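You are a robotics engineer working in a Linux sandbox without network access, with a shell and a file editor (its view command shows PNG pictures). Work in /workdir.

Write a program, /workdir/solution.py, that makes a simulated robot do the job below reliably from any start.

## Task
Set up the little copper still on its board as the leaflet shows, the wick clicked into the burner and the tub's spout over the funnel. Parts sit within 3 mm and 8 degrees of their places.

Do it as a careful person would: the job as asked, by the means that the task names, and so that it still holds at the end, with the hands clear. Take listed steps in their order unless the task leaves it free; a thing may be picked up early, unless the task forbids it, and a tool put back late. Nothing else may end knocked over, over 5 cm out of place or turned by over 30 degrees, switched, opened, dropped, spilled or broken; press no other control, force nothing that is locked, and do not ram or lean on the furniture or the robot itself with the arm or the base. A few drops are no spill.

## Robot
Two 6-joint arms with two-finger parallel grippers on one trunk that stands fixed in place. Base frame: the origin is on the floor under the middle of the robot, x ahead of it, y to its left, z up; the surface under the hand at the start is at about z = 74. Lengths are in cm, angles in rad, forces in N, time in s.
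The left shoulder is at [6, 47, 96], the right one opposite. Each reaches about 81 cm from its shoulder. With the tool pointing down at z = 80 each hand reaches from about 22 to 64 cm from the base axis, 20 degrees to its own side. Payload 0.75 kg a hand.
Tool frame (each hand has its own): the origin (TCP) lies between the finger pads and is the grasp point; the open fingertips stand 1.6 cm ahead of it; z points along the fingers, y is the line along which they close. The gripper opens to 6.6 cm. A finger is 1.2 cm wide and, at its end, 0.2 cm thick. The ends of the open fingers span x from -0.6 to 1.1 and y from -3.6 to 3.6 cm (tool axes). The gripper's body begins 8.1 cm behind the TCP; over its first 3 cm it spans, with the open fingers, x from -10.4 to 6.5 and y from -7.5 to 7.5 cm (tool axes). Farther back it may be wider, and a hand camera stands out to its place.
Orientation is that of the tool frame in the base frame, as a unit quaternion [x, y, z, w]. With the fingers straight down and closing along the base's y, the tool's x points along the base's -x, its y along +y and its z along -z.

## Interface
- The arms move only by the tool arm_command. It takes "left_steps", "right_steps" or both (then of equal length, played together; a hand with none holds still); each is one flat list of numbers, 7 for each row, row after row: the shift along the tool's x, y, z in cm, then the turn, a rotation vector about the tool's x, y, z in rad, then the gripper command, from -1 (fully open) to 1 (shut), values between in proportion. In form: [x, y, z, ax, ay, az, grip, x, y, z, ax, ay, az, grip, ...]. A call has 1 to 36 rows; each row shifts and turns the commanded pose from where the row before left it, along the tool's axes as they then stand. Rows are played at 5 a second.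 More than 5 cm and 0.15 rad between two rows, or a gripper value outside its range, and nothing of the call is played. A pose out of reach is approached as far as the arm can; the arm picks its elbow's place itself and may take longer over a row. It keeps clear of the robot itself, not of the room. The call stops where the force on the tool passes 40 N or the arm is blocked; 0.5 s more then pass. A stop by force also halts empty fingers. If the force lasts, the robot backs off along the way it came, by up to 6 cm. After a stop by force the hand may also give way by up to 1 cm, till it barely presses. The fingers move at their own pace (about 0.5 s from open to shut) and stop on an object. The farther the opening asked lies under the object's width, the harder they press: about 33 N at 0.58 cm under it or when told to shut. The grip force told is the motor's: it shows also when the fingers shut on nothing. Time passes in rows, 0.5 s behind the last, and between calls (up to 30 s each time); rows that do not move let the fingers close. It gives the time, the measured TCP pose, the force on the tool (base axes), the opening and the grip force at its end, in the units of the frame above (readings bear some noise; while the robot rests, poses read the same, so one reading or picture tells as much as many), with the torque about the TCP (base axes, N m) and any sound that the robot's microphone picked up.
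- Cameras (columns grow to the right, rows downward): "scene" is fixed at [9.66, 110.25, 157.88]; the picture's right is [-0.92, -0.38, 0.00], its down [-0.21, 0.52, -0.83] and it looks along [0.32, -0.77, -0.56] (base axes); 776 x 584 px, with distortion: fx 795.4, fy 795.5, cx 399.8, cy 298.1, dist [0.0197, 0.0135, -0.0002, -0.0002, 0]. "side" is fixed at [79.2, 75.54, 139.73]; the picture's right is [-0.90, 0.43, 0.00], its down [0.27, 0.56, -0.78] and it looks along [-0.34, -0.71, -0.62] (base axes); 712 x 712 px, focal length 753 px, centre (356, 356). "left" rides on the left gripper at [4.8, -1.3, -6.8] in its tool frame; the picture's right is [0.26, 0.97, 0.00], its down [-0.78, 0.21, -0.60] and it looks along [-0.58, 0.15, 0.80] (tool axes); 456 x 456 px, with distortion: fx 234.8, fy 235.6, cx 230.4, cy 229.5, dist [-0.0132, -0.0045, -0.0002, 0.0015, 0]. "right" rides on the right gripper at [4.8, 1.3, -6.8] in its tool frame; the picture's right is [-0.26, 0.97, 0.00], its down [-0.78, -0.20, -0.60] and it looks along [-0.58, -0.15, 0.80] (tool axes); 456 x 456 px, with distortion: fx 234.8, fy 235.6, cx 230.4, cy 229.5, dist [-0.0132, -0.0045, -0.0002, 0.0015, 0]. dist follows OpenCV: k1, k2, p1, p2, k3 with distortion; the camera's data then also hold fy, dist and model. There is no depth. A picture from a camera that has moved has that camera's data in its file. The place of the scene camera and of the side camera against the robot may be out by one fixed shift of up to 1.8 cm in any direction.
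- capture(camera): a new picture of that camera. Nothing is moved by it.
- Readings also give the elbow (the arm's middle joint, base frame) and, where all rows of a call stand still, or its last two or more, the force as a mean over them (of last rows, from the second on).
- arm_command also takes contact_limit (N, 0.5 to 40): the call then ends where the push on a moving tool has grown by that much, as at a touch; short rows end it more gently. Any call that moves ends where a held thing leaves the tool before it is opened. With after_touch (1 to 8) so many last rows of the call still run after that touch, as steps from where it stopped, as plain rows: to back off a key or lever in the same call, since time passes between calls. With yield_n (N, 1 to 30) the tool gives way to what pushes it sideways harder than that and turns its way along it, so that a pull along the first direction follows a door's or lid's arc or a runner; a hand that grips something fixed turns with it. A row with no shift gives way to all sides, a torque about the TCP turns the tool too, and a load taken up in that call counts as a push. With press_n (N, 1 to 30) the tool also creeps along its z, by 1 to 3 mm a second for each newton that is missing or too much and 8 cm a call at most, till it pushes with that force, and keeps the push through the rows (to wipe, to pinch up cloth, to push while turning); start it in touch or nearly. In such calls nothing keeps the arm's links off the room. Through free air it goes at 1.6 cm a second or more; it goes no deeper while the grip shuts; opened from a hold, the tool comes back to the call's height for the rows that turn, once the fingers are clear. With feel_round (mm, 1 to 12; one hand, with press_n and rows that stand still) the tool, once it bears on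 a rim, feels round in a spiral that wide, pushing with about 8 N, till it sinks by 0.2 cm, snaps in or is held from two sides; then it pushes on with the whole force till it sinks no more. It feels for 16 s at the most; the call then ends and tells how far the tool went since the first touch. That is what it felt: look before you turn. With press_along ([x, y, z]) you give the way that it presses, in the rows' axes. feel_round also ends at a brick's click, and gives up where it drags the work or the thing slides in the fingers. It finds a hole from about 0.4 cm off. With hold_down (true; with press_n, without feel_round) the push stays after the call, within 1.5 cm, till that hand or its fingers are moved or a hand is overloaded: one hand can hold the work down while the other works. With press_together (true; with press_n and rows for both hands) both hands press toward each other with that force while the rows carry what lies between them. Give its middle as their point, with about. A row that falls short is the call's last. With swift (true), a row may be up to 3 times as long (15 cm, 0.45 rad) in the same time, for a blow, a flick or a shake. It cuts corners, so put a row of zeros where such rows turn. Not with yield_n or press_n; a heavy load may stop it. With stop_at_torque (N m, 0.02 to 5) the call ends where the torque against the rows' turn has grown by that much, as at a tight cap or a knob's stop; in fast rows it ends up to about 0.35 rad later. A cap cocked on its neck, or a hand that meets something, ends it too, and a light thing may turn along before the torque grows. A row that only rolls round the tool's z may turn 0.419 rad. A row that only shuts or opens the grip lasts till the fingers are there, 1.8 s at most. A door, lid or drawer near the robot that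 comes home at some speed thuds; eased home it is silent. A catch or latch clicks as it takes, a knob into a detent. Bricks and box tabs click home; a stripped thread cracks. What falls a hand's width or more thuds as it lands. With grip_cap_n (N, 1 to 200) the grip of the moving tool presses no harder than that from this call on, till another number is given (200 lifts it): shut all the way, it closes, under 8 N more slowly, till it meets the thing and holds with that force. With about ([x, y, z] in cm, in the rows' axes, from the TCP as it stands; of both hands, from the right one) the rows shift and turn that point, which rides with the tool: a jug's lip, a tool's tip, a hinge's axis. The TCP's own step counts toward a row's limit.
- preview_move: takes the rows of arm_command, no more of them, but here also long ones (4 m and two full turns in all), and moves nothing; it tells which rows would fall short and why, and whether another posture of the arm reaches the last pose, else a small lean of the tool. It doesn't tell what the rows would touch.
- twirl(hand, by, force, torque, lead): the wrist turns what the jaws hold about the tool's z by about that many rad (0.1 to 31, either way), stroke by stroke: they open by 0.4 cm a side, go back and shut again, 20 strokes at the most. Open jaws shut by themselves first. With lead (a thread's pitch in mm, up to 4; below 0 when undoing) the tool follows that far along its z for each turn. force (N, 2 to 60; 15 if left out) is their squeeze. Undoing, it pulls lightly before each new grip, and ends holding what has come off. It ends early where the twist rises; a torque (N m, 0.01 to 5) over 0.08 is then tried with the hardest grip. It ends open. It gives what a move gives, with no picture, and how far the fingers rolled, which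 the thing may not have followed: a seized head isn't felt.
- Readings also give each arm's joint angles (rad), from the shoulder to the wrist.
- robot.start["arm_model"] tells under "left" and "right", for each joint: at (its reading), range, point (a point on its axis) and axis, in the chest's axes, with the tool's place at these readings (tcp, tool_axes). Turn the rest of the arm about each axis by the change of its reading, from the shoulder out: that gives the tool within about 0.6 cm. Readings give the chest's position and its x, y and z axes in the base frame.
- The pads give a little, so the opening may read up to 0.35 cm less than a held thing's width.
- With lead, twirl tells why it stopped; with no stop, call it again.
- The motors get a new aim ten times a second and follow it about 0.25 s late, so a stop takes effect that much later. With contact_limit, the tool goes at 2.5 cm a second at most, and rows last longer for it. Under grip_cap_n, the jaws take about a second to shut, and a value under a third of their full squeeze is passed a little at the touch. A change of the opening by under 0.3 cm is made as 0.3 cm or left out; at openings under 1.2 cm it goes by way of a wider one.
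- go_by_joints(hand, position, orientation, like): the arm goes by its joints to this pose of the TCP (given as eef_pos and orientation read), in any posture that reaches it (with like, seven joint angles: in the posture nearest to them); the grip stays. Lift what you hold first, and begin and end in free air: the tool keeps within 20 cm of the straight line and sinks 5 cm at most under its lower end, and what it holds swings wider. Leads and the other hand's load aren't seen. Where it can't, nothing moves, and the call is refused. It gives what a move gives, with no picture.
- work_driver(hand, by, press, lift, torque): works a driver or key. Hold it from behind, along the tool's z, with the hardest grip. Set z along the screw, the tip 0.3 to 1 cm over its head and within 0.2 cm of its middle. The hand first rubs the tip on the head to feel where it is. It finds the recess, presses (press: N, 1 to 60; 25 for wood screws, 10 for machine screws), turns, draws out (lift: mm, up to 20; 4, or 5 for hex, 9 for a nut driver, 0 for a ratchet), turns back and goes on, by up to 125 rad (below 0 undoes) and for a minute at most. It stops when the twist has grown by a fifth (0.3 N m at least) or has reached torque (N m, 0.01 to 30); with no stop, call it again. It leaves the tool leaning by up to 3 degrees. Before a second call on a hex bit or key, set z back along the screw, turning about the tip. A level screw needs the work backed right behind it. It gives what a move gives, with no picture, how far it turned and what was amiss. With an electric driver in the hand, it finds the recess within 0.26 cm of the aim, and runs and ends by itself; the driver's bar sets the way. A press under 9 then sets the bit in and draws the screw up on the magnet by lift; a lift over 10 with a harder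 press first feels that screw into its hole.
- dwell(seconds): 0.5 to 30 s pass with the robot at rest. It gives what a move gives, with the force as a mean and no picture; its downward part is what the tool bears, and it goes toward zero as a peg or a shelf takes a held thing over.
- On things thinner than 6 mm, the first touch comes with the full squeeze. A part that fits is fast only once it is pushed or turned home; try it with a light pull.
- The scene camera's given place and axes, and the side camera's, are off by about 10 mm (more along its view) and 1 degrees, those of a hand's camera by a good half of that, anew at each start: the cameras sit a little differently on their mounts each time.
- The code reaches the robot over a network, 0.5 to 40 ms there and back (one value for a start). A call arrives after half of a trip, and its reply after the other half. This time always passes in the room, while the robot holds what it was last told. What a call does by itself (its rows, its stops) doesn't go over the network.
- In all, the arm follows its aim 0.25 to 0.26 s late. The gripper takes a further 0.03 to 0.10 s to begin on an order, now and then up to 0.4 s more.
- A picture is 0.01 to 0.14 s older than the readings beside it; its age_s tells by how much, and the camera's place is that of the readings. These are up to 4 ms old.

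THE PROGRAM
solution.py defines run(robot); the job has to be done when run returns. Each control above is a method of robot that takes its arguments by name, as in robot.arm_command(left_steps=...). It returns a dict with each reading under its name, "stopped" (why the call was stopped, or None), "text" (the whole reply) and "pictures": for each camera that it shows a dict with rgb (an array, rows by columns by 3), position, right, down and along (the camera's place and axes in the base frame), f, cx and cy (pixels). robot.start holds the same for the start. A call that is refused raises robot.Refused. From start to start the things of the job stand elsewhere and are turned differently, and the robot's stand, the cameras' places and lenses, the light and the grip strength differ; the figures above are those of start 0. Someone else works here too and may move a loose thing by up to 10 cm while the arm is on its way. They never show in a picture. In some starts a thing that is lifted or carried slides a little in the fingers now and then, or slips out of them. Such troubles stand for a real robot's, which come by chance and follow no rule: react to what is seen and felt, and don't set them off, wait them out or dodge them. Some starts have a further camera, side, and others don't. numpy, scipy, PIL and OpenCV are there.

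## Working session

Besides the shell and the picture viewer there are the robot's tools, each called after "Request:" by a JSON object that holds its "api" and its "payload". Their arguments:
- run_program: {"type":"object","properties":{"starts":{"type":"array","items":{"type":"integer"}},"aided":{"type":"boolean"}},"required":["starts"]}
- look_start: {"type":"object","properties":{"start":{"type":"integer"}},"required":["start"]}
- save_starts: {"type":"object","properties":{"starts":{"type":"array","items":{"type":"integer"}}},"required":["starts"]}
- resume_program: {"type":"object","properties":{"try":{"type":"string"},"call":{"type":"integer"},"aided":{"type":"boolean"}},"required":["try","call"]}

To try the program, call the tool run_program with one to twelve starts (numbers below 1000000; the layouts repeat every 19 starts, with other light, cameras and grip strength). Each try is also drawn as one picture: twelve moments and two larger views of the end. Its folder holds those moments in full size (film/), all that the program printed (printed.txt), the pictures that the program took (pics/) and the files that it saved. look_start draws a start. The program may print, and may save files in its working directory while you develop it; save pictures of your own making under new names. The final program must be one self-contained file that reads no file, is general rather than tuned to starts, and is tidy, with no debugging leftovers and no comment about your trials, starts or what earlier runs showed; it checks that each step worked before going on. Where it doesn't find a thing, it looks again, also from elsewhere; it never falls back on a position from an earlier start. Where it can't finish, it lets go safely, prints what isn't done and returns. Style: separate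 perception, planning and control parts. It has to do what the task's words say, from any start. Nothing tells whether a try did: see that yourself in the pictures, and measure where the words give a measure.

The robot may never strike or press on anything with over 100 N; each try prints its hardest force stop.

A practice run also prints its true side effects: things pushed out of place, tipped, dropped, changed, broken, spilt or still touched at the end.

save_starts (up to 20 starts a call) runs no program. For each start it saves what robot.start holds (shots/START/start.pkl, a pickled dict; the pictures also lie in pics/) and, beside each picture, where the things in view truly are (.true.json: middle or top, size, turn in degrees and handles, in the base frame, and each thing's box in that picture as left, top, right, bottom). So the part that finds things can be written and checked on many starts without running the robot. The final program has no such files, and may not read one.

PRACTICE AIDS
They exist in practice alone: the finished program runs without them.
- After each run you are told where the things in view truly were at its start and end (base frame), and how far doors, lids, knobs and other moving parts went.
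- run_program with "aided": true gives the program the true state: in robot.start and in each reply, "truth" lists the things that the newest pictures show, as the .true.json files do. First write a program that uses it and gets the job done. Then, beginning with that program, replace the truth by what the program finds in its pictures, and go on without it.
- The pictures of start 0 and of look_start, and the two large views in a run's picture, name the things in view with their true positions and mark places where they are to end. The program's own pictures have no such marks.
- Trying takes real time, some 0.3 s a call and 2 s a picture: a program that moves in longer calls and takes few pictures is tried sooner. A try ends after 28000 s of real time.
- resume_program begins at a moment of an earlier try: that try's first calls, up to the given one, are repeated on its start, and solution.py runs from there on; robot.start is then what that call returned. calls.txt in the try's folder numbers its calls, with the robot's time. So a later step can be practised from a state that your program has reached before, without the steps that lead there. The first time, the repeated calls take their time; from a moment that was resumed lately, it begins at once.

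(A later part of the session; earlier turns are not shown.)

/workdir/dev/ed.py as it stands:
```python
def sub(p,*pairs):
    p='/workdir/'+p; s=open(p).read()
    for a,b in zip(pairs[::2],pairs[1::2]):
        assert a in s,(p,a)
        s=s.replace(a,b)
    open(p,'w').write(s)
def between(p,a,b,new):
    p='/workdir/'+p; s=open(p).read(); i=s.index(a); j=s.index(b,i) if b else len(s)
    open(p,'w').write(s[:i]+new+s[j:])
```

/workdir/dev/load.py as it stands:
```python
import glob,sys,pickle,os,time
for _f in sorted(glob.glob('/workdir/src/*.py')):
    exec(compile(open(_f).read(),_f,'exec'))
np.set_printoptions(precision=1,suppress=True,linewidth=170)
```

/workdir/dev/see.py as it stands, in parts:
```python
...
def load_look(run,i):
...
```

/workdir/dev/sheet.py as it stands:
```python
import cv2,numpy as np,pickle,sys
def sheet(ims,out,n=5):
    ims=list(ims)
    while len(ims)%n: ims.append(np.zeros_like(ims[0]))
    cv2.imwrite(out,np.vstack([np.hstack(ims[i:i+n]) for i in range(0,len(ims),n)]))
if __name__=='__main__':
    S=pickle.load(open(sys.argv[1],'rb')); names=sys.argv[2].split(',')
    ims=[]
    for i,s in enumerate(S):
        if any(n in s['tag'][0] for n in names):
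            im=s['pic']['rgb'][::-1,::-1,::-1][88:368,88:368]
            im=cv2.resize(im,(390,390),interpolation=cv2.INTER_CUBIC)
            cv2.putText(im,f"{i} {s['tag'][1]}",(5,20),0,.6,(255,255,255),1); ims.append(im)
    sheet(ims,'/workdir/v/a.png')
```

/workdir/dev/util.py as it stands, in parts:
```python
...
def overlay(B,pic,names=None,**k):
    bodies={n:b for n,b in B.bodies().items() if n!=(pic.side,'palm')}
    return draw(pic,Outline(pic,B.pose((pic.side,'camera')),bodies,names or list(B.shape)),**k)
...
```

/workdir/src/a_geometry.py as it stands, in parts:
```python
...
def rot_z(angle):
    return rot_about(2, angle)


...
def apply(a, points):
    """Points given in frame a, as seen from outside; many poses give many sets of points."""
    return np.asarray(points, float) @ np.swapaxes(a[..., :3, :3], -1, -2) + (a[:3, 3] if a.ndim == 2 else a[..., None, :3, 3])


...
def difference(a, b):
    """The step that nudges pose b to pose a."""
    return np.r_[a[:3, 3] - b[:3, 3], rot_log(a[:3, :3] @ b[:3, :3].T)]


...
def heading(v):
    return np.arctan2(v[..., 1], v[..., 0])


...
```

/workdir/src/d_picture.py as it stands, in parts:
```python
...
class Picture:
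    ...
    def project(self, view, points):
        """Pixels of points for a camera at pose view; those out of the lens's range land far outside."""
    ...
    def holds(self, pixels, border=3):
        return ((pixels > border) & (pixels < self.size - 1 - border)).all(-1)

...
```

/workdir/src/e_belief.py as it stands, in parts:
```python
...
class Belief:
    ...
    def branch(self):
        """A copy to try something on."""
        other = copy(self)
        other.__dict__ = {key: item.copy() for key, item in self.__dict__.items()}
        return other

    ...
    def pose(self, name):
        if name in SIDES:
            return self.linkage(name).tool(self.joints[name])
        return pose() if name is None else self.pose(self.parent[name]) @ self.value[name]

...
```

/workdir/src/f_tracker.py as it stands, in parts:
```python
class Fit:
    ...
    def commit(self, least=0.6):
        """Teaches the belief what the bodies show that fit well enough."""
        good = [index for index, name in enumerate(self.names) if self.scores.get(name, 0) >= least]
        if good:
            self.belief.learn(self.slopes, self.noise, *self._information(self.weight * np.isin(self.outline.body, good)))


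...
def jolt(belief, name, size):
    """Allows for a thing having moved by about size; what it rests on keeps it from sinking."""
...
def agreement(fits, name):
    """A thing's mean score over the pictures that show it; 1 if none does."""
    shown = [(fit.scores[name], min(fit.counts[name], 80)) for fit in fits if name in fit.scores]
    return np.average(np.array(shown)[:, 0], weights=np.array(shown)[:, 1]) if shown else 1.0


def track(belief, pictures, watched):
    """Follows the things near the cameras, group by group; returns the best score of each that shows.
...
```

```bash
cd /workdir; cat > dev/hist.py <<'F'
exec(open('/workdir/dev/util.py').read())
import glob
run=sys.argv[1]; names=sys.argv[2:]; last={}
for f in sorted(glob.glob(f'/workdir/runs/{run}/looks/*.pkl')):
    d=pickle.load(open(f,'rb')); T=d[-1]; out=''
    for n in names:
        if n in T and d[4].get(n) not in SIDES:
            v=(*T[n][:3,3].round(1).tolist(),round(heading(T[n][:3,0])/DEG))
            if v!=last.get(n): out+=' %s%s'%(n,v); last[n]=v
    if out: print(f[-7:-4],d[2][:1],out)
F
python dev/hist.py 037_start16 board trivet boiler helmet coil tub 2>&1| cut -c1-200
```

```text
001 ['burner']  board(56.6, 9.8, 74.0, 116) trivet(35.4, 35.7, 74.0, -172) boiler(56.8, 35.4, 74.0, 86) helmet(58.6, 55.5, 74.0, -107) coil(43.1, -30.6, 74.0, -119) tub(64.6, -19.0, 74.0, 111)
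015 ['burner']  board(56.5, 9.7, 74.0, 115)
016 ['burner']  board(56.4, 9.8, 74.0, 115)
084 ['trivet']  trivet(59.6, 2.5, 75.4, 55)
098 ['boiler']  boiler(59.7, 2.5, 81.0, -13)
112 ['sieve']  boiler(59.6, 2.5, 81.0, -13)
114 ['sieve']  boiler(59.5, 2.6, 81.0, -13)
135 ['helmet']  helmet(59.5, 2.5, 89.0, 118)
232 ['tub']  tub(28.0, -10.2, 74.0, -1)
249 ['tub']  tub(54.6, 13.4, 83.2, 114)
263 ['coil']  coil(28.3, -1.8, 74.0, -54)
285 ['coil']  tub(54.7, 13.4, 83.2, 114)
286 ['coil']  coil(54.7, 13.4, 84.3, -2)
319 ['pipe']  helmet(59.4, 2.5, 89.0, 118) coil(54.8, 13.5, 84.3, -1)
320 ['pipe']  helmet(59.4, 2.5, 89.0, 119)
321 ['pipe']  coil(54.7, 13.4, 84.3, -1)
```

```bash
cd /workdir; f=runs/037_start16/log.txt; grep -n "L1[0-9] \|L11[0-9] \|L109 " $f | head -0; awk '/L10 /,/L19 /' $f | cut -c1-190; echo; awk '/L108 /,/L119 /' $f | cut -c1-190; echo;  awk '/L314 /,/L324 /' $f | cut -c1-190
```

```text
 112.6 c56    L10 rl burner=90 inhand [-0.    0.    0.01] | hol86 boa87 tub92 spo88 tri84 the70 w4.51
 112.6 c56    steer h1.90 lack [0.03 0.01 0.14] tilt [-0.9  0.2 -0. ] doubt 0.02 true [0.21 0.01 0.2 ] F [ 1. -0.  3.]
 118.6 c63    L11 rl burner=91 inhand [ 0.01  0.   -0.  ] | hol86 boa89 tub91 spo87 tri85 the74 w4.51
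 118.6 c63    steer h1.20 lack [-0.07  0.05 -0.03] tilt [-0.9  0.  -0. ] doubt 0.02 true [0.11 0.01 0.1 ] F [ 2. -2.  3.]
 124.7 c70    L12 rl burner=90 inhand [ 0. -0.  0.] | hol85 boa89 tub91 spo84 tri84 the72 w4.51
 124.7 c70    steer h1.10 lack [ 0.09 -0.07  0.41] tilt [-1.  -0.3 -0. ] doubt 0.02 true [ 0.21 -0.09  0.5 ] F [ 3. -2.  1.]
 132.1 c78    L13 rl burner=93 inhand [-0.  0.  0.] | hol85 boa89 tub93 spo90 tri84 the74 w4.51
 132.1 c78    steer h1.00 lack [-0.03  0.03  0.05] tilt [-1.3 -0.6 -0. ] doubt 0.02 true [0.11 0.01 0.2 ] F [ 1. -2.  2.]
 133.8 c81    L14 rl burner=90 inhand [ 0.04 -0.01 -0.02] | hol86 boa89 tub94 spo89 tri79 the74 w4.51
 133.8 c81    lower h-0.15 lack [-0.01  0.02 -0.22] tilt [-1.3 -0.8 -0. ] doubt 0.03 true [ 0.11  0.01 -0.15] F [-9.  8.  5.]
 133.8 c81   release burner seat(board ) ['right', 'left'] <<run_path>.Site object at 0x7fdc7faeee00>
 135.2 c82    opening 5.80 -> 5.78
 135.2 c84    L15 rl burner=91 moved [-0.04  0.02 -0.06] | hol85 tub72 spo72 tri81 the69 boa89 w5.78
 138.4 c87    L16 rl burner=92 moved [-0.2   0.07  0.  ] | hol84 tub90 spo89 tri81 the69 boa89 w5.81
 140.0 c88    settle burner [-0.06 -0.08 -0.01  0.01 -0.1   0.  ]
 140.0 c88  STATE 88 ['burner']
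 140.0 c88  settle burner [-0.06 -0.08  0.    0.   -0.    0.  ]
 140.0 c88  STATE 88 ['wick']
 140.0 c88  pick wick col(left [67.99 31.86 76.21] lean21 b-1 rise10.5)
 160.1 c90   L17 l wick=82 moved [-0.01  0.05 -0.  ] |  w4.32
 161.7 c92   L18 l wick=83 moved [ 0.02  0.08 -0.01] | boi85 w4.32
 162.9 c94   L19 l wick=85 moved [ 0.01 -0.01  0.  ] | boi84 w4.32

 493.1 c370    L108 rl sieve=92 inhand [ 0.01 -0.   -0.04] | boa91 boi91 tri75 hol86 tub93 spo84 the75 w1.35
 493.1 c370    steer h4.00 lack [ 0.14 -0.12 -0.07] tilt [0.6 0.2 0. ] doubt 0.02 true [ 0.2  -0.07  0.2 ] F [-12.  10.  -2.]
 495.6 c374    L109 rl sieve=90 inhand [ 0.01 -0.   -0.02] | boa92 boi92 tri72 hol85 tub95 spo95 the80 w1.35
 495.6 c374    steer h2.80 lack [0.13 0.   0.23] tilt [ 0.2  0.4 -0. ] doubt 0.02 true [0.2  0.03 0.4 ] F [ 2. -2.  2.]
 501.7 c381    L110 rl sieve=92 inhand [ 0.01 -0.   -0.01] | boa90 boi92 tri72 hol89 tub94 spo91 the74 w1.35
 501.7 c381    steer h2.10 lack [ 0.    0.07 -0.08] tilt [ 0.3  0.6 -0. ] doubt 0.02 true [0.1  0.13 0.1 ] F [ 1. -1.  4.]
 503.2 c384    L111 rl sieve=94 inhand [ 0.   -0.   -0.01] | boa92 boi93 tri74 hol87 tub95 spo90 the78 w1.35
 503.2 c384    steer h2.00 lack [ 0.1  -0.07  0.32] tilt [ 0.1  0.4 -0. ] doubt 0.02 true [ 0.2  -0.07  0.6 ] F [ 3. -2.  3.]
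 510.3 c392    L112 rl sieve=91 inhand [ 0.    0.04 -0.03] | boa92 boi93 tri72 hol90 tub94 spo83 the79 w1.35
 510.3 c392    steer h1.90 lack [-0.01 -0.1   0.47] tilt [-1.3 -0.4 -0. ] doubt 0.02 true [-0.   -0.07  0.9 ] F [ 3. -3.  2.]
 512.2 c395    L113 rl sieve=95 inhand [ 0.01  0.02 -0.02] | boa92 boi92 tri71 hol92 tub93 spo86 the77 w1.35
 512.2 c395    steer h1.85 lack [ 0.07 -0.09  0.49] tilt [-2.5 -0.6 -0. ] doubt 0.02 true [ 0.1  -0.07  0.95] F [ 6. -5.  2.]
 517.0 c401    L114 rl sieve=95 inhand [ 0.03  0.   -0.02] | boa92 boi93 tri73 hol91 tub92 spo83 the78 w1.35
 517.0 c401    steer h1.80 lack [ 0.11 -0.03  0.26] tilt [-3.  -0.7 -0. ] doubt 0.02 true [-0.    0.13  0.7 ] F [ 4. -3.  2.]
 518.4 c404    L115 rl sieve=93 inhand [-0. -0. -0.] | boa91 boi93 tri73 hol92 tub95 spo88 the78 w1.35
 518.4 c404    lower h1.00 lack [ 0.01  0.08 -0.26] tilt [-3.2 -0.9 -0. ] doubt 0.03 true [-0.    0.13  0.1 ] F [ 3. -2.  2.]
 519.7 c407    L116 rl sieve=95 inhand [ 0.02  0.   -0.03] | boa92 boi92 tri70 hol91 tub94 spo85 the81 w1.35
 519.7 c407    lower h1.00 lack [0.11 0.01 0.12] tilt [-3.4 -0.8 -0. ] doubt 0.03 true [0.1  0.13 0.5 ] F [ 3. -4.  2.]
 521.4 c410    L117 rl sieve=94 inhand [-0.    0.01 -0.01] | boa91 boi93 tri73 hol92 tub94 spo79 the77 w1.35
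 521.4 c410    lower h-0.15 lack [ 0.05  0.03 -0.45] tilt [-3.  -0.5 -0. ] doubt 0.03 true [ 0.1   0.13 -0.15] F [ 1. -2.  3.]
 522.6 c413    L118 rl sieve=95 inhand [ 0.01 -0.02 -0.  ] | boa92 boi92 tri73 hol92 tub95 spo84 the80 w1.35
 522.6 c413    lower h-0.15 lack [ 0.03  0.08 -0.42] tilt [-2.5 -0.4 -0. ] doubt 0.03 true [-0.    0.13 -0.15] F [ 1. -1.  4.]
 523.9 c416    L119 rl sieve=93 inhand [-0.02 -0.03  0.02] | boa91 boi90 tri73 hol91 tub94 spo79 the79 w1.35

1120.8 c1012    L314 rl pipe=95 inhand [ 0. -0. -0.] | boa96 boi92 tub93 pil91 coi90 hel94 fla94 fun94 spo85 w1.24
1120.8 c1012    steer h1.79 lack [ 0.08  0.06 -0.22] tilt [ 0.2 -0.3  1.3] doubt 0.19  F [10. -7.  2.]
1124.4 c1017    L315 rl pipe=95 inhand [ 0.   -0.01  0.  ] | boa96 boi93 tub94 pil92 coi92 hel95 fla92 fun92 spo82 w1.24
1124.4 c1017    steer h1.69 lack [ 0.1   0.04 -0.02] tilt [ 0.3 -0.4  1.6] doubt 0.19  F [ 8. -5.  2.]
1127.9 c1022    L316 rl pipe=95 inhand [-0. -0.  0.] | boa96 boi93 tub94 pil92 coi85 hel93 fla93 fun89 spo96 w1.24
1127.9 c1022    steer h1.59 lack [ 0.08 -0.08  0.42] tilt [ 0.4 -0.6  2. ] doubt 0.18  F [10. -7.  3.]
1135.0 c1030    L317 rl pipe=95 inhand [-0. -0.  0.] | boa95 boi95 tub95 pil91 coi91 hel95 fla90 fun90 spo86 w1.24
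1135.0 c1030    steer h1.54 lack [ 0.06 -0.03  0.01] tilt [ 0.8 -0.5  2.1] doubt 0.18  F [ 9. -6.  2.]
1137.4 c1034    L318 rl pipe=96 inhand [ 0.  0. -0.] | boa95 boi94 tub95 pil92 coi90 hel93 fla92 fun90 spo96 w1.24
1137.4 c1034    steer h1.49 lack [ 0.05 -0.03 -0.03] tilt [ 0.9 -0.5  2.1] doubt 0.18  F [10. -6.  2.]
1138.9 c1037    L319 rl pipe=94 inhand [-0.01  0.    0.01] | boa95 boi93 tub93 pil91 coi91 hel90 fla94 fun91 spo77 w1.24
1138.9 c1037    lower h0.69 lack [ 0.08  0.   -0.04] tilt [ 1.1 -0.9  1.6] doubt 0.19  F [10. -6.  2.]
1140.6 c1040    L320 rl pipe=95 inhand [ 0.01  0.   -0.01] | boa94 boi94 tub93 pil90 coi91 hel89 fla94 fun93 spo78 w1.24
1140.6 c1040    lower h-0.15 lack [ 0.11 -0.01 -0.18] tilt [ 1.1 -0.8  1.2] doubt 0.20  F [ 9. -7.  3.]
1140.6 c1040   release pipe seat(coil ) ['right', 'left'] <<run_path>.Site object at 0x7fdc7f7b1640>
1142.1 c1041    opening 2.58 -> 2.54
1142.1 c1043    L321 rl pipe=94 moved [ 0.    0.01 -0.03] | boa94 boi93 tub94 pil92 coi92 hel92 fla95 fun91 spo84 w2.54
1144.4 c1046    L322 rl pipe=93 moved [ 0.   -0.    0.01] | boa94 boi94 tub93 pil93 coi90 hel93 fla95 fun90 spo76 w2.54
1145.6 c1047    settle pipe [ 0.07  0.   -0.01  0.6  -0.44  0.39]
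1145.6 c1047  STATE 1047 ['pipe']
1145.6 c1047  find_again thermometer
1145.6 c1047   park right
1149.6 c1048   take_view left [38.44 14.24 74.78] ['thermometer']
1153.5 c1050   park right
1153.5 c1050   take_view left [38.44 14.24 74.78] ['thermometer']
1157.5 c1052   found ['thermometer'] 2 {'thermometer': (0.9, [38.1, 14.4, 74.8], 0, -176)} 9.0s
1157.5 c1052  settle pipe [ 0.07  0.   -0.   -0.   -0.    0.39]
1157.5 c1052  STATE 1052 ['thermometer']
1157.5 c1052  pick thermometer col(left [37.96 14.97 78.52] lean43 b-76 rise9.7)
1169.2 c1054   L323 l thermometer=79 moved [ 0.16 -0.09 -0.05] | boa93 boi98 tub97 tri86 pil96 bur94 wic92 hol93 w5.86
1170.6 c1056   L324 l thermometer=83 moved [0.02 0.04 0.01] | boa93 tub84 tri85 pil94 wic88 hol95 w5.86
```

```bash
cd /workdir; python - <<'F'
import cv2,json
im=cv2.imread('start0/pics/000_side.png'); print(im.shape)
cv2.imwrite('v/a.png',cv2.resize(im,None,fx=1.7,fy=1.7,interpolation=cv2.INTER_CUBIC))
d=json.load(open('shots/1/pics/000_side.true.json')) if __import__('os').path.exists('shots/1/pics/000_side.true.json') else json.load(open('shots/1/pics/000_scene.true.json'))
print(type(d), (d if isinstance(d,list) else list(d.items()))[:2])
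F
```

```text
(712, 712, 3)
<class 'dict'> [('time_s', 0.0), ('things', [{'name': 'still board', 'centre': [46.5, 0.9, 75.5], 'size': [30.0, 13.0, 3.0], 'yaw': -80.0, 'tilt': 0, 'foot_top_z': [74.0, 77.0], 'box': [289, 330, 420, 454]}, {'name': 'spirit burner', 'centre': [40.2, 40.0, 75.3], 'size': [4.6, 4.6, 2.6], 'yaw': 130.0, 'tilt': 0, 'foot_top_z': [74.0, 76.6], 'box': [159, 498, 189, 529]}, {'name': 'iron trivet', 'centre': [38.3, 24.7, 77.1], 'size': [8.8, 8.8, 6.2], 'yaw': -107.0, 'tilt': 0, 'foot_top_z': [74.0, 80.2], 'box': [230, 445, 285, 499]}, {'name': 'copper boiler', 'centre': [52.1, 25.5, 78.4], 'size': [10.8, 10.8, 8.8], 'yaw': -90.0, 'tilt': 0, 'foot_top_z': [74.0, 82.8], 'box': [179, 389, 233, 452]}, {'name': 'mash sieve', 'centre': [62.1, 31.5, 75.6], 'size': [4.4, 4.4, 3.2], 'yaw': -24.0, 'tilt': 0, 'foot_top_z': [74.0, 77.2], 'box': [143, 402, 168, 425]}, {'name': 'copper helmet', 'centre': [51.0, 38.5, 77.3], 'size': [5.8, 5.8, 6.6], 'yaw': 92.0, 'tilt': 0, 'foot_top_z': [74.0, 80.6], 'box': [131, 443, 166, 482]}, {'name': 'oak pillar', 'centre': [42.4, -24.8, 78.3], 'size': [5.2, 5.2, 8.5], 'yaw': 155.0, 'tilt': 0, 'foot_top_z': [74.0, 82.5], 'box': [448, 306, 477, 354]}, {'name': 'cooling tub', 'centre': [54.7, -25.8, 77.9], 'size': [11.4, 7.2, 7.8], 'yaw': 17.0, 'tilt': 0, 'foot_top_z': [74.0, 81.8], 'box': [414, 272, 453, 326]}, {'name': 'copper coil', 'centre': [51.8, -40.8, 78.2], 'size': [6.4, 6.4, 8.4], 'yaw': 129.0, 'tilt': 0, 'foot_top_z': [74.0, 82.4], 'box': [472, 253, 504, 297]}, {'name': 'swan neck pipe', 'centre': [31.1, -9.2, 79.5], 'size': [13.9, 1.9, 9.1], 'yaw': -89.0, 'tilt': 0, 'foot_top_z': [75.0, 84.1], 'box': [407, 375, 468, 416]}, {'name': 'dial thermometer', 'centre': [60.7, -0.7, 75.7], 'size': [3.8, 3.8, 3.4], 'yaw': 30.0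, 'tilt': 0, 'foot_top_z': [74.0, 77.4]}, {'name': 'blue flask', 'centre': [33.5, -38.5, 76.8], 'size': [4.0, 4.0, 5.6], 'yaw': -57.0, 'tilt': 0, 'foot_top_z': [74.0, 79.6], 'box': [533, 317, 556, 347]}, {'name': 'small funnel', 'centre': [40.8, -34.2, 75.5], 'size': [3.8, 3.8, 3.1], 'yaw': 69.0, 'tilt': 0, 'foot_top_z': [74.0, 77.1], 'box': [492, 311, 512, 331]}, {'name': 'wick plug', 'centre': [40.0, 32.9, 75.0], 'size': [2.0, 2.0, 2.6], 'yaw': 158.0, 'tilt': 90, 'foot_top_z': [74.0, 76.0], 'box': [205, 487, 218, 502]}, {'name': 'pipe holder', 'centre': [31.1, -6.1, 76.5], 'size': [34.7, 5.2, 5.1], 'yaw': -89.0, 'tilt': 0, 'foot_top_z': [74.0, 79.1], 'box': [339, 370, 504, 478]}])]
```

View /workdir/v/a.png

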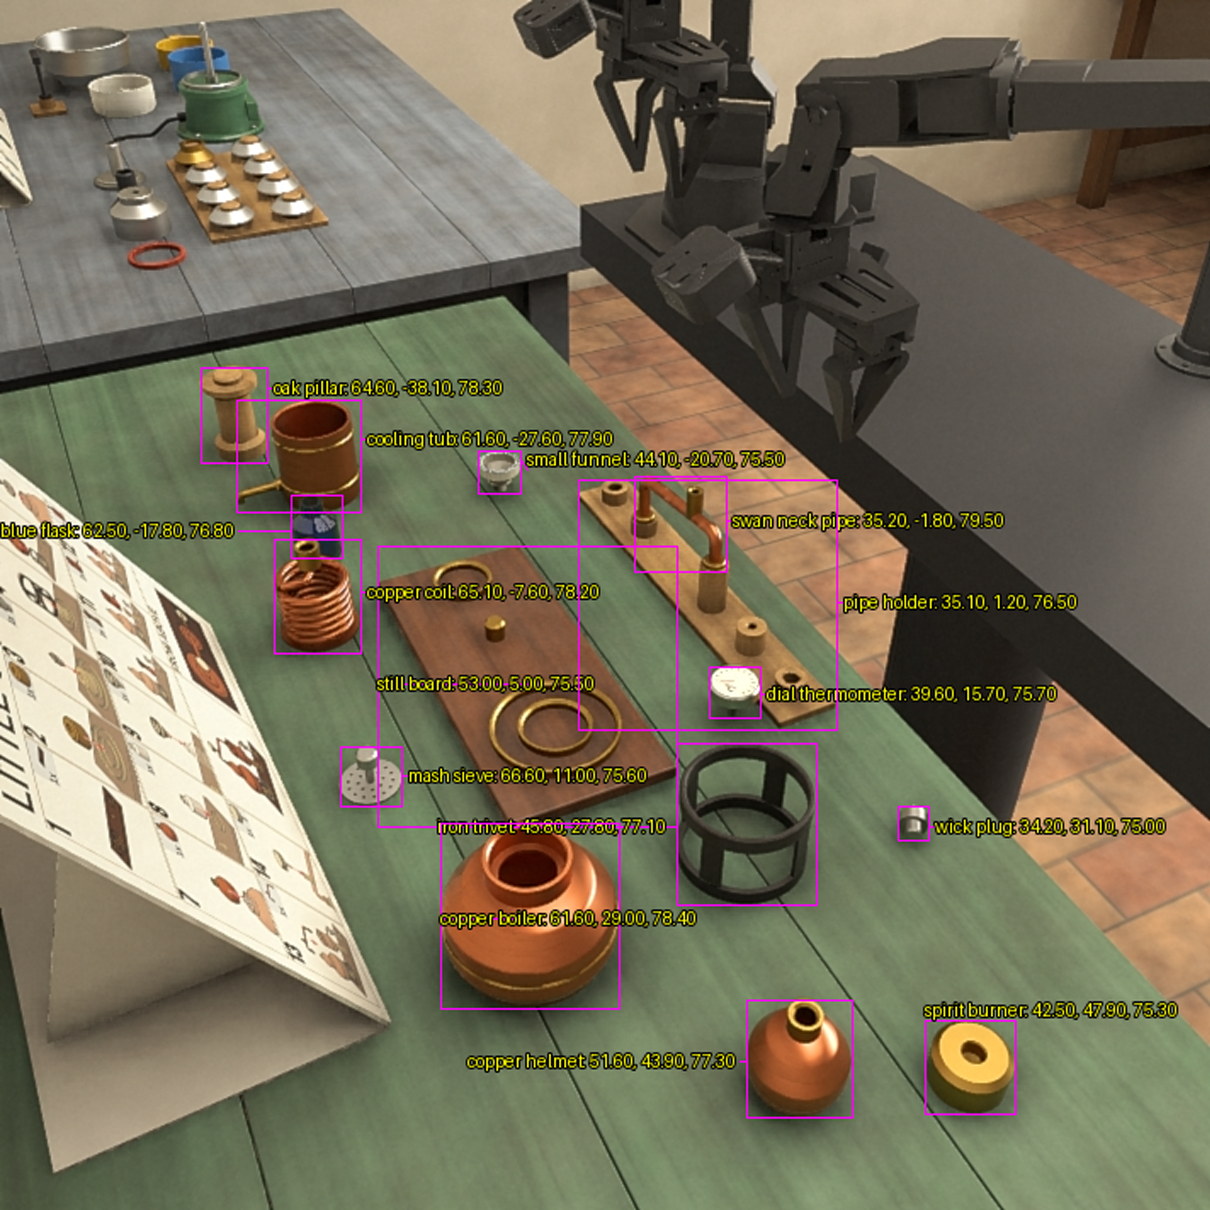

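```bash
cd /workdir; python dev/see.py 037_start4 174 175 176 184 half=228 n=4 raw=2; cat dev/see.py; cat src/d_picture.py
```

```text
# python dev/see.py RUN i j k ... [half=..] [n=..] [raw=1|2]: overlays of looks (belief after the look)
exec(open('/workdir/dev/util.py').read())
def load_look(run,i):
    d=U(open(f'/workdir/runs/{run}/looks/{i:03d}.pkl','rb')).load()
    if len(d)==8: d=(d[0],[(d[1],d[2],d[4])],d[3],*d[5:])
    D,P,w,val,par,T=d
    B0=Belief(); B0.__dict__=D; B0.shape={n:SHAPES[n] if n in SHAPES else FINGERS[n[1]] for n in D['shape']}; pics=[]
    for side,arms,d in P:
        d['rgb']=cv2.imdecode(d['rgb'],1); p=Picture(side,d); p.arms=arms; pics.append(p)
    B=B0.branch(); B.value,B.parent=val,par
    return B0,B,pics,w,T
if __name__=='__main__':
    o=dict(half=100,n=3,raw=0); o.update({a.split('=')[0]:int(a.split('=')[1]) for a in sys.argv[2:] if '=' in a}); ims=[]
    for raw in ((0,),(1,),(0,1))[o['raw']]:
      for i in [int(a) for a in sys.argv[2:] if '=' not in a]:
        B0,B,pics,w,T=load_look(sys.argv[1],i)
        for p in pics:
            c=None if o['half']>=228 else p.project(B.pose((p.side,'camera')),apply(B.pose(w[0]),part_points(w[0]).mean(0)))
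            z=1290/o['n']/2/o['half']
            im=draw(p,None,c,o['half'],z,1.3) if raw else overlay(B,p,centre=c,half=o['half'],zoom=z,gain=1.3,r=10)
            cv2.putText(im,f'{i} {p.side}',(5,18),0,.55,(255,255,255),1); ims.append(im)
    sheet(ims,'/workdir/v/a.png',o['n'])

# =====================================================================================
# Perception: pictures, and where a model's edges lie in them
# =====================================================================================

EDGE_COLOURS = np.array([[0.33, 0.33, 0.33], [0.75, -0.75, 0.0], [0.3, 0.3, -0.6]], np.float32)


class Picture:
    def __init__(self, side, data):
        self.side = side
        self.arms = {}
        self.rgb = np.asarray(data["rgb"])
        self.size = np.array(self.rgb.shape[1::-1])
        self.focal = np.array([data["f"], data.get("fy", data["f"])])
        self.centre = np.array([data["cx"], data["cy"]])
        self.dist = np.array(data.get("dist", np.zeros(5)), float)
        u, _, v = np.linalg.svd(np.c_[data["right"], data["down"], data["along"]])
        self.told = pose(data["position"], u @ v)
        self.contrast = cv2.GaussianBlur(self.rgb.astype(np.float32) @ EDGE_COLOURS.T, (0, 0), 0.5)

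    def project(self, view, points):
        """Pixels of points for a camera at pose view; those out of the lens's range land far outside."""
        local = (np.asarray(points) - view[:3, 3]) @ view[:3, :3]
        x, y = np.moveaxis(local[..., :2] / np.maximum(local[..., 2:], 1e-3), -1, 0)
        r2 = x * x + y * y
        k1, k2, p1, p2, k3 = self.dist
        gain = 1 + r2 * (k1 + r2 * (k2 + r2 * k3))
        bent = np.stack([x * gain + 2 * p1 * x * y + p2 * (r2 + 2 * x * x),
                         y * gain + 2 * p2 * x * y + p1 * (r2 + 2 * y * y)], -1)
        return np.where(((r2 < 3) & (local[..., 2] > 0.5))[..., None], bent * self.focal + self.centre, -1e4)

    def rays(self, view, pixels):
        matrix = np.array([[self.focal[0], 0, self.centre[0]], [0, self.focal[1], self.centre[1]], [0, 0, 1]])
        flat = cv2.undistortPoints(np.asarray(pixels, float).reshape(-1, 1, 2), matrix, self.dist).reshape(-1, 2)
        return unit(np.c_[flat, np.ones(len(flat))]) @ view[:3, :3].T

    def holds(self, pixels, border=3):
        return ((pixels > border) & (pixels < self.size - 1 - border)).all(-1)

    def edge_strength(self, pixels, normals, offsets):
        """The colour's slope across each edge point, at these offsets along its normal."""
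        spots = pixels[:, None] + offsets[:, None] * normals[:, None]
        along = normals[:, None, ::-1] * [1, -1]
        slope = 0
        for side in (-1.3, 0, 1.3):
            for sign in (-1, 1):
                at = (spots + side * along + sign * 0.6 * normals[:, None]).astype(np.float32)
                slope = slope + sign * cv2.remap(self.contrast, at, None, cv2.INTER_CUBIC,
                                                 borderMode=cv2.BORDER_REPLICATE)
        return np.linalg.norm(slope, axis=-1) / 3.6

    @cached_property
    def tints(self):
        """At half size: each pixel's redness, blueness and brightness, as logarithms against the table's."""
        logs = np.log(cv2.resize(self.rgb.astype(np.float32), None, fx=0.5, fy=0.5, interpolation=cv2.INTER_AREA) + 12)
        tints = logs @ np.array([[1, 0, 1 / 3], [-1, -1, 1 / 3], [0, 1, 1 / 3]], np.float32)
        green = -cv2.blur(tints[..., :2], (5, 5)).max(-1)
        return tints - np.median(tints[green >= np.percentile(green, 85)], axis=0)

    @cached_property
    def paints(self):
        """At half size: the log-likelihood of each paint at each pixel."""
        result = {}
        for paint, clusters in PAINTS.items():
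            density = sum((1 + (((self.tints - row[:3]) / row[3:]) ** 2).sum(-1) / 8) ** -5.5 / np.prod(row[3:])
                          for row in np.array(clusters, np.float32))
            result[paint] = np.log(density / len(clusters) + 0.02)
        return result

    @cached_property
    def table_top(self):
        """At half size: the convex hull of the table's colour."""
        green = cv2.erode((self.paints["table"] > 5).astype(np.uint8), np.ones((5, 5)))
        return cv2.fillConvexPoly(green, cv2.convexHull(cv2.findNonZero(green)), 1) > 0 if green.any() else green > 0

    @cached_property
    def edge_maps(self):
        """For eight directions of the normal: how clearly an edge runs through each pixel, from 0 to 1."""
        slopes = np.stack([cv2.Sobel(self.contrast, -1, *order) for order in ((1, 0), (0, 1))], -1) / 8
        normals = rot_z(np.arange(8) * np.pi / 8)[:, :2, 0].T.astype(np.float32)
        across = np.sqrt(((slopes @ normals) ** 2).sum(2))
        clear = np.maximum(across - np.roll(across, 4, axis=-1), 0)
        return clear / (clear + 5)

    def edge_nearness(self, pixels, normals, radius):
        """For sets of edge points: how clear an edge with the same normal lies within about radius pixels."""
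        size = 2 * int(radius) + 1
        maps = cv2.GaussianBlur(cv2.dilate(self.edge_maps, np.ones((size, size))), (0, 0), 0.3 + radius / 2)
        x, y = np.moveaxis(np.clip(pixels + 0.5, 0, self.size - 1).astype(int), -1, 0)
        return np.where(self.holds(pixels, 0), maps[y, x, np.round(heading(normals) * 8 / np.pi).astype(int) % 8], 0.3)


class Outline:
    """The visible edge points of the wanted bodies; each body is a list of solids with a pose.

    moves tells how each point's pixel follows seven numbers for each wanted body: its shift, its turn,
    and by how many pixels it looks fatter than it is. rates is the part of that along the point's normal.
    """

    def __init__(self, picture, view, bodies, wanted, step=4.0):
        self.picture = picture
        eye, focal = view[:3, 3], picture.focal[0]
        solids = [(solid, place @ solid.place) for shape, place in bodies.values() for solid in shape]
        found = []
        for index, name in enumerate(wanted):
            shape, body_place = bodies[name]
            for number, solid in enumerate(shape):
                place = body_place @ solid.place
                offset = apply(place, solid.middle) - eye
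                distance = np.linalg.norm(offset)
                if offset @ view[:3, 2] < 0.55 * distance - solid.reach:
                    continue
                for points, tangents, outward, contour in solid.edges(apply(inverse(place), eye), step * distance / focal):
                    found.append(np.c_[apply(place, points), tangents @ place[:3, :3].T, outward @ place[:3, :3].T,
                                       contour, np.full((len(points), 2), (index, number))])
        table = np.vstack(found + [np.zeros((0, 12))])
        table = table[picture.holds(picture.project(view, table[:, :3]))]
        sight = table[:, :3] + 0.03 * table[:, 6:9] - eye
        table = table[cast(solids, eye, unit(sight))[0] > np.linalg.norm(sight, axis=1) - 0.12]
        points = table[:, :3]
        pixels = picture.project(view, points)
        slopes = np.stack([picture.project(view, points + 0.01 * axis) - pixels for axis in np.eye(3)], -1) / 0.01
        normals = unit(np.einsum("nij,nj->ni", slopes, table[:, 3:6]))[:, ::-1] * [1, -1]
        normals *= np.where(np.einsum("ni,nij,nj->n", normals, slopes, table[:, 6:9]) < 0, -1, 1)[:, None]
        contour = table[:, 9] > 0
        keep = ~self._crowded(pixels, normals, contour, step)
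        self.pixels, self.normals, self.contour = pixels[keep], normals[keep], contour[keep]
        self.body, self.solid = table[keep, 10].astype(int), table[keep, 11].astype(int)
        levers = points[keep] - np.array([bodies[name][1][:3, 3] for name in wanted])[self.body]
        slopes = np.concatenate([slopes[keep], np.cross(levers[:, None], slopes[keep]),
                                 (self.normals * self.contour[:, None])[..., None]], -1)
        owner = self.body[:, None] == np.arange(len(wanted))
        self.moves = (slopes[:, :, None] * owner[:, None, :, None]).reshape(len(slopes), 2, 7 * len(wanted))
        self.rates = np.einsum("ni,nik->nk", self.normals, self.moves)

    @staticmethod
    def _crowded(pixels, normals, contour, step):
        """Creases that run so close beside another edge that the picture blurs the two into one."""
        crowded = np.zeros(len(pixels), bool)
        if len(pixels):
            a, b = cKDTree(pixels).query_pairs(step, output_type="ndarray").T
            gap = np.abs(((pixels[a] - pixels[b]) * normals[a]).sum(1))
            close = (np.abs((normals[a] * normals[b]).sum(1)) > 0.9) & (gap > 0.5) & (gap < 2.5)
            crowded[a[close]] = crowded[b[close]] = True
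        return crowded & ~contour

    def candidates(self, reach, count=4):
        """For each point: the offsets of the strongest picture edges along its normal, and their worth."""
        if not len(self.pixels):
            return np.zeros((0, count)), np.zeros((0, count))
        offsets = np.arange(-reach - 0.5, reach + 0.6, 0.5)
        strength = self.picture.edge_strength(self.pixels, self.normals, offsets)
        left, middle, right = strength[:, :-2], strength[:, 1:-1], strength[:, 2:]
        peak = np.where((middle > left) & (middle >= right), middle, 0)
        where = offsets[1:-1] + 0.25 * (left - right) / np.minimum(left + right - 2 * middle, -1e-6) * (peak > 0)
        best = np.argsort(-peak, axis=1)[:, :count]
        peak, where = np.take_along_axis(peak, best, 1), np.take_along_axis(where, best, 1)
        worth = peak ** 2 / (peak ** 2 + 4.0 ** 2) * np.sqrt(peak / (peak[:, :1] + 1e-6))
        return where, worth * np.where(self.contour, 1.0, 0.6)[:, None]


def soft_match(where, worth, moved, blur):
    """Each point's likely edge offset, and its weight, once the points have moved by so many pixels."""
    likely = worth * np.exp(-0.5 * ((where - moved[:, None]) / blur) ** 2)
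    total = likely.sum(1)
    return (likely * where).sum(1) / (total + 1e-9), total / (total + 0.25)
```

View /workdir/v/a.png

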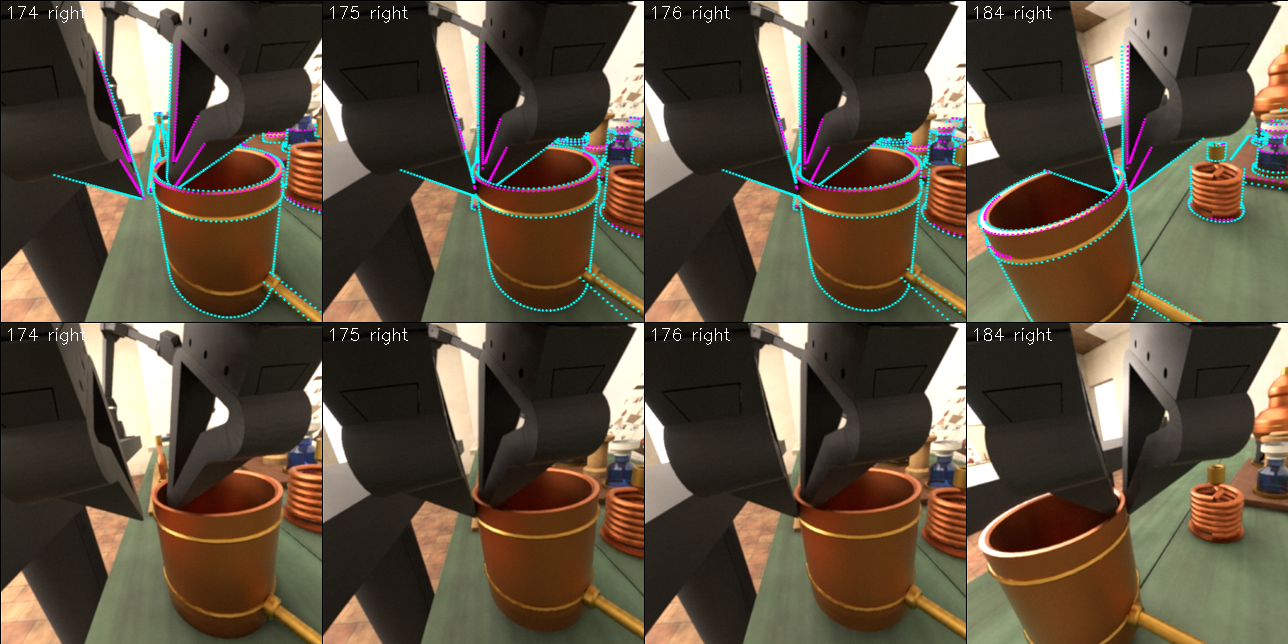

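```bash
cd /workdir; ls runs/037_start11/pics | grep png | tail -45 | head -16 | tr '\n' ' '; grep -n "def distance" -A14 src/b_shapes.py; cat > /tmp/e.py <<'F'
exec(open('/workdir/dev/ed.py').read())
between('src/f_tracker.py','def agreement(','def track(','''def agreement(fits, name):
    """A thing's mean score over the pictures that show it, the tub's with its spout's; 1 if none does."""
    shown = [(fit.scores[key], min(fit.counts[key], 80)) for fit in fits
             for key in [name] + ["spout"] * (name == "tub") if key in fit.scores]
    return np.average(np.array(shown)[:, 0], weights=np.array(shown)[:, 1]) if shown else 1.0


''')
F
python /tmp/e.py; cat > dev/t10.py <<'F'
exec(open('/workdir/dev/see.py').read().split("if __name__")[0])
run=sys.argv[1]
for i in map(int,sys.argv[2:]):
    B0,B,pics,w,T=load_look(run,i); b=B0.branch(); sc=track(b,pics,w)
    print(i,{k:round(float(v),2) for k,v in sc.items()},(difference(b.pose(w[0]),B0.pose(w[0]))*[1,1,1,57,57,57]).round(2),'yaw',heading(b.pose(w[0])[:3,0])/DEG,heading(T[w[0]][:3,0])/DEG)
F
python dev/t10.py 037_start4 174 175 176 184
```

```text
751_left.png 753_right.png 754_left.png 756_right.png 757_left.png 759_right.png 760_left.png 763_left.png 765_left.png 768_left.png 771_left.png 773_left.png 775_left.png 779_left.png 784_left.png 787_left.png 76:    def distance(self, points):
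77-        """From each point to the surface; below zero inside."""
78-        offset = np.c_[np.hypot(points[:, 0], points[:, 1]), points[:, 2]][:, None] - self.start[self.solid]
79-        run = self.run[self.solid]
80-        along = np.clip((offset * run).sum(-1) / (run * run).sum(-1), 0, 1)
81-        level = offset[..., 1] / np.where(np.abs(run[:, 1]) < 1e-9, 1e-9, run[:, 1])
82-        inside = ((level >= 0) & (level < 1) & (level * run[:, 0] > offset[..., 0])).sum(1) % 2
83-        return np.linalg.norm(offset - along[..., None] * run, axis=-1).min(1) * (1 - 2 * inside)
84-
85-    def skin(self, spacing):
86-        """Points all over the surface."""
87-        points = []
88-        for start, run in zip(self.start[self.solid], self.run[self.solid]):
89-            for r, z in np.linspace(start, start + run, int(np.linalg.norm(run) / spacing) + 1, endpoint=False):
90-                angle = np.linspace(0, 2 * np.pi, int(2 * np.pi * r / spacing) + 1, endpoint=False) + 7 * z
--
124:    def distance(self, points):
125-        return (points @ self.planes[:, :3].T + self.planes[:, 3]).max(1)
126-
127-    def skin(self, spacing):
128-        points = [self.corners]
129-        for a, b, c in self.corners[ConvexHull(self.corners).simplices]:
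130-            shares = grid(*[np.linspace(0, 1, int(np.linalg.norm(end - a) / spacing) + 2) for end in (b, c)])
131-            points.append(a + shares[shares.sum(1) < 1 + 1e-9] @ [b - a, c - a])
132-        return np.vstack(points)
133-
134-
135-def block(low, high, paint, place=None):
136-    corners = np.array([[x, y, z] for x in (low[0], high[0]) for y in (low[1], high[1]) for z in (low[2], high[2])])
137-    lines = [(a, b) for i, a in enumerate(corners) for b in corners[:i] if (a != b).sum() == 1]
138-    return Convex(corners, paint, lines, place)
174 {'holder': 0.95, 'pipe': 0.97, 'coil': 0.83, 'tub': 0.88, 'spout': 0.71} [ 0. -0. -0.  0.  0. -0.] yaw -57.89667862579692 -58.00000000000001
175 {'holder': 0.74, 'flask': 0.82, 'funnel': 0.9, 'coil': 0.81, 'tub': 0.84, 'spout': 0.4} [-0.2  0.2  0.1  0.6  0.1 -1.3] yaw -59.30599764466795 -53.0
176 {'holder': 0.83, 'flask': 0.78, 'funnel': 0.84, 'coil': 0.86, 'tub': 0.83, 'spout': 0.39} [ 0.  -0.   0.   0.   0.  -0.5] yaw -59.73673570243545 -53.0
184 {'flask': 0.91, 'funnel': 0.92, 'coil': 0.89, 'tub': 0.91, 'spout': 0.74} [-0.1  0.2  0.1  0.9  0.2 -2.7] yaw 3.898522384268478 5.0
```

```bash
cd /workdir; cat > /tmp/t.py <<'F'
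exec(open('/workdir/dev/see.py').read().split("if __name__")[0])
B0,B,pics,w,T=load_look('037_start4',175)
for size in (0,0.25,0.9):
  for yaw in (0,3,6):
    b=B0.branch(); b.value['tub']=b.value['tub']@pose(rotation=rot_z(yaw*DEG)); jolt(b,'tub',size); f=Fit(b,pics[0],['tub']); f.commit(); print(size,yaw,f.scores,f.counts,heading(b.pose('tub')[:3,0])/DEG)
F
python /tmp/t.py
```

```text
0 0 {'tub': np.float64(0.8519847738300351), 'spout': np.float64(0.5376608286962873)} {'tub': np.int64(249), 'spout': np.int64(27)} -55.18792086311871
0 3 {'tub': np.float64(0.8470294023308809), 'spout': np.float64(0.5407995292266256)} {'tub': np.int64(249), 'spout': np.int64(27)} -53.496165568046386
0 6 {'tub': np.float64(0.8596209670187627), 'spout': np.float64(0.6449076129218156)} {'tub': np.int64(245), 'spout': np.int64(25)} -52.962436872533154
0.25 0 {'tub': np.float64(0.8500446155373876), 'spout': np.float64(0.5719686076942336)} {'tub': np.int64(249), 'spout': np.int64(27)} -53.91947439952914
0.25 3 {'tub': np.float64(0.865780969728705), 'spout': np.float64(0.6649280256133484)} {'tub': np.int64(244), 'spout': np.int64(26)} -52.92623691603656
0.25 6 {'tub': np.float64(0.8516605208071735), 'spout': np.float64(0.5997917820478967)} {'tub': np.int64(248), 'spout': np.int64(27)} -53.163834324118966
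0.9 0 {'tub': np.float64(0.8370568944811418), 'spout': np.float64(0.44407897485415404)} {'tub': np.int64(247), 'spout': np.int64(26)} -61.0251266105728
0.9 3 {'tub': np.float64(0.8625590506435545), 'spout': np.float64(0.6304371944894529)} {'tub': np.int64(244), 'spout': np.int64(26)} -52.952691170354505
0.9 6 {'tub': np.float64(0.8626160299364954), 'spout': np.float64(0.6381802913942101)} {'tub': np.int64(246), 'spout': np.int64(27)} -53.03886634293105
```

```bash
cd /workdir; cat > /tmp/t.py <<'F'
exec(open('/workdir/dev/see.py').read().split("if __name__")[0])
ims=[]
for run,i,k in (('037_start4',174,0),('037_start4',183,0),('037_start4',186,0),('037_start4',186,1),('037_start16',240,0),('037_start16',240,1)):
    B0,B,pics,w,T=load_look(run,i); p=pics[min(k,len(pics)-1)]
    P=apply(B.pose('tub'),(5.2,0,1.6)); v=B.pose((p.side,'camera')); c=p.project(v,P); d=np.linalg.norm(P-v[:3,3]); half=int(3.2*235/d*(1+((c-228)**2).sum()/235**2*.7))
    if not p.holds(c,-30): continue
    ims.append(overlay(B,p,['tub'],centre=c,half=half,zoom=215/half,gain=1.3,r=14)[:428,:428])
sheet(ims,'/workdir/v/a.png',3)
F
python /tmp/t.py; grep -n "def tube" -A12 src/b_shapes.py
```

```text
145:def tube(path, radius, paint):
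146-    """A round tube along a path of (x, z) points."""
147-    path = np.array([(x, 0, z) for x, z in path], float)
148-    return [Lathe([(0, 0), (radius, 0), (radius, length), (0, length)], paint, pose(a, rot_onto(b - a)), rims=False)
149-            for a, b, length in zip(path, path[1:], np.linalg.norm(np.diff(path, axis=0), axis=1))]
150-
151-
152-def cast(solids, eye, rays):
153-    """For (solid, pose) pairs and unit rays: the range of the first hit, and which pair it is on."""
154-    depth, which = np.full(len(rays), np.inf), np.full(len(rays), -1)
155-    for index, (solid, place) in enumerate(solids):
156-        to_middle = apply(place, solid.middle) - eye
157-        near = np.flatnonzero(to_middle @ to_middle - np.maximum(rays @ to_middle, 0) ** 2 < solid.reach ** 2)
```

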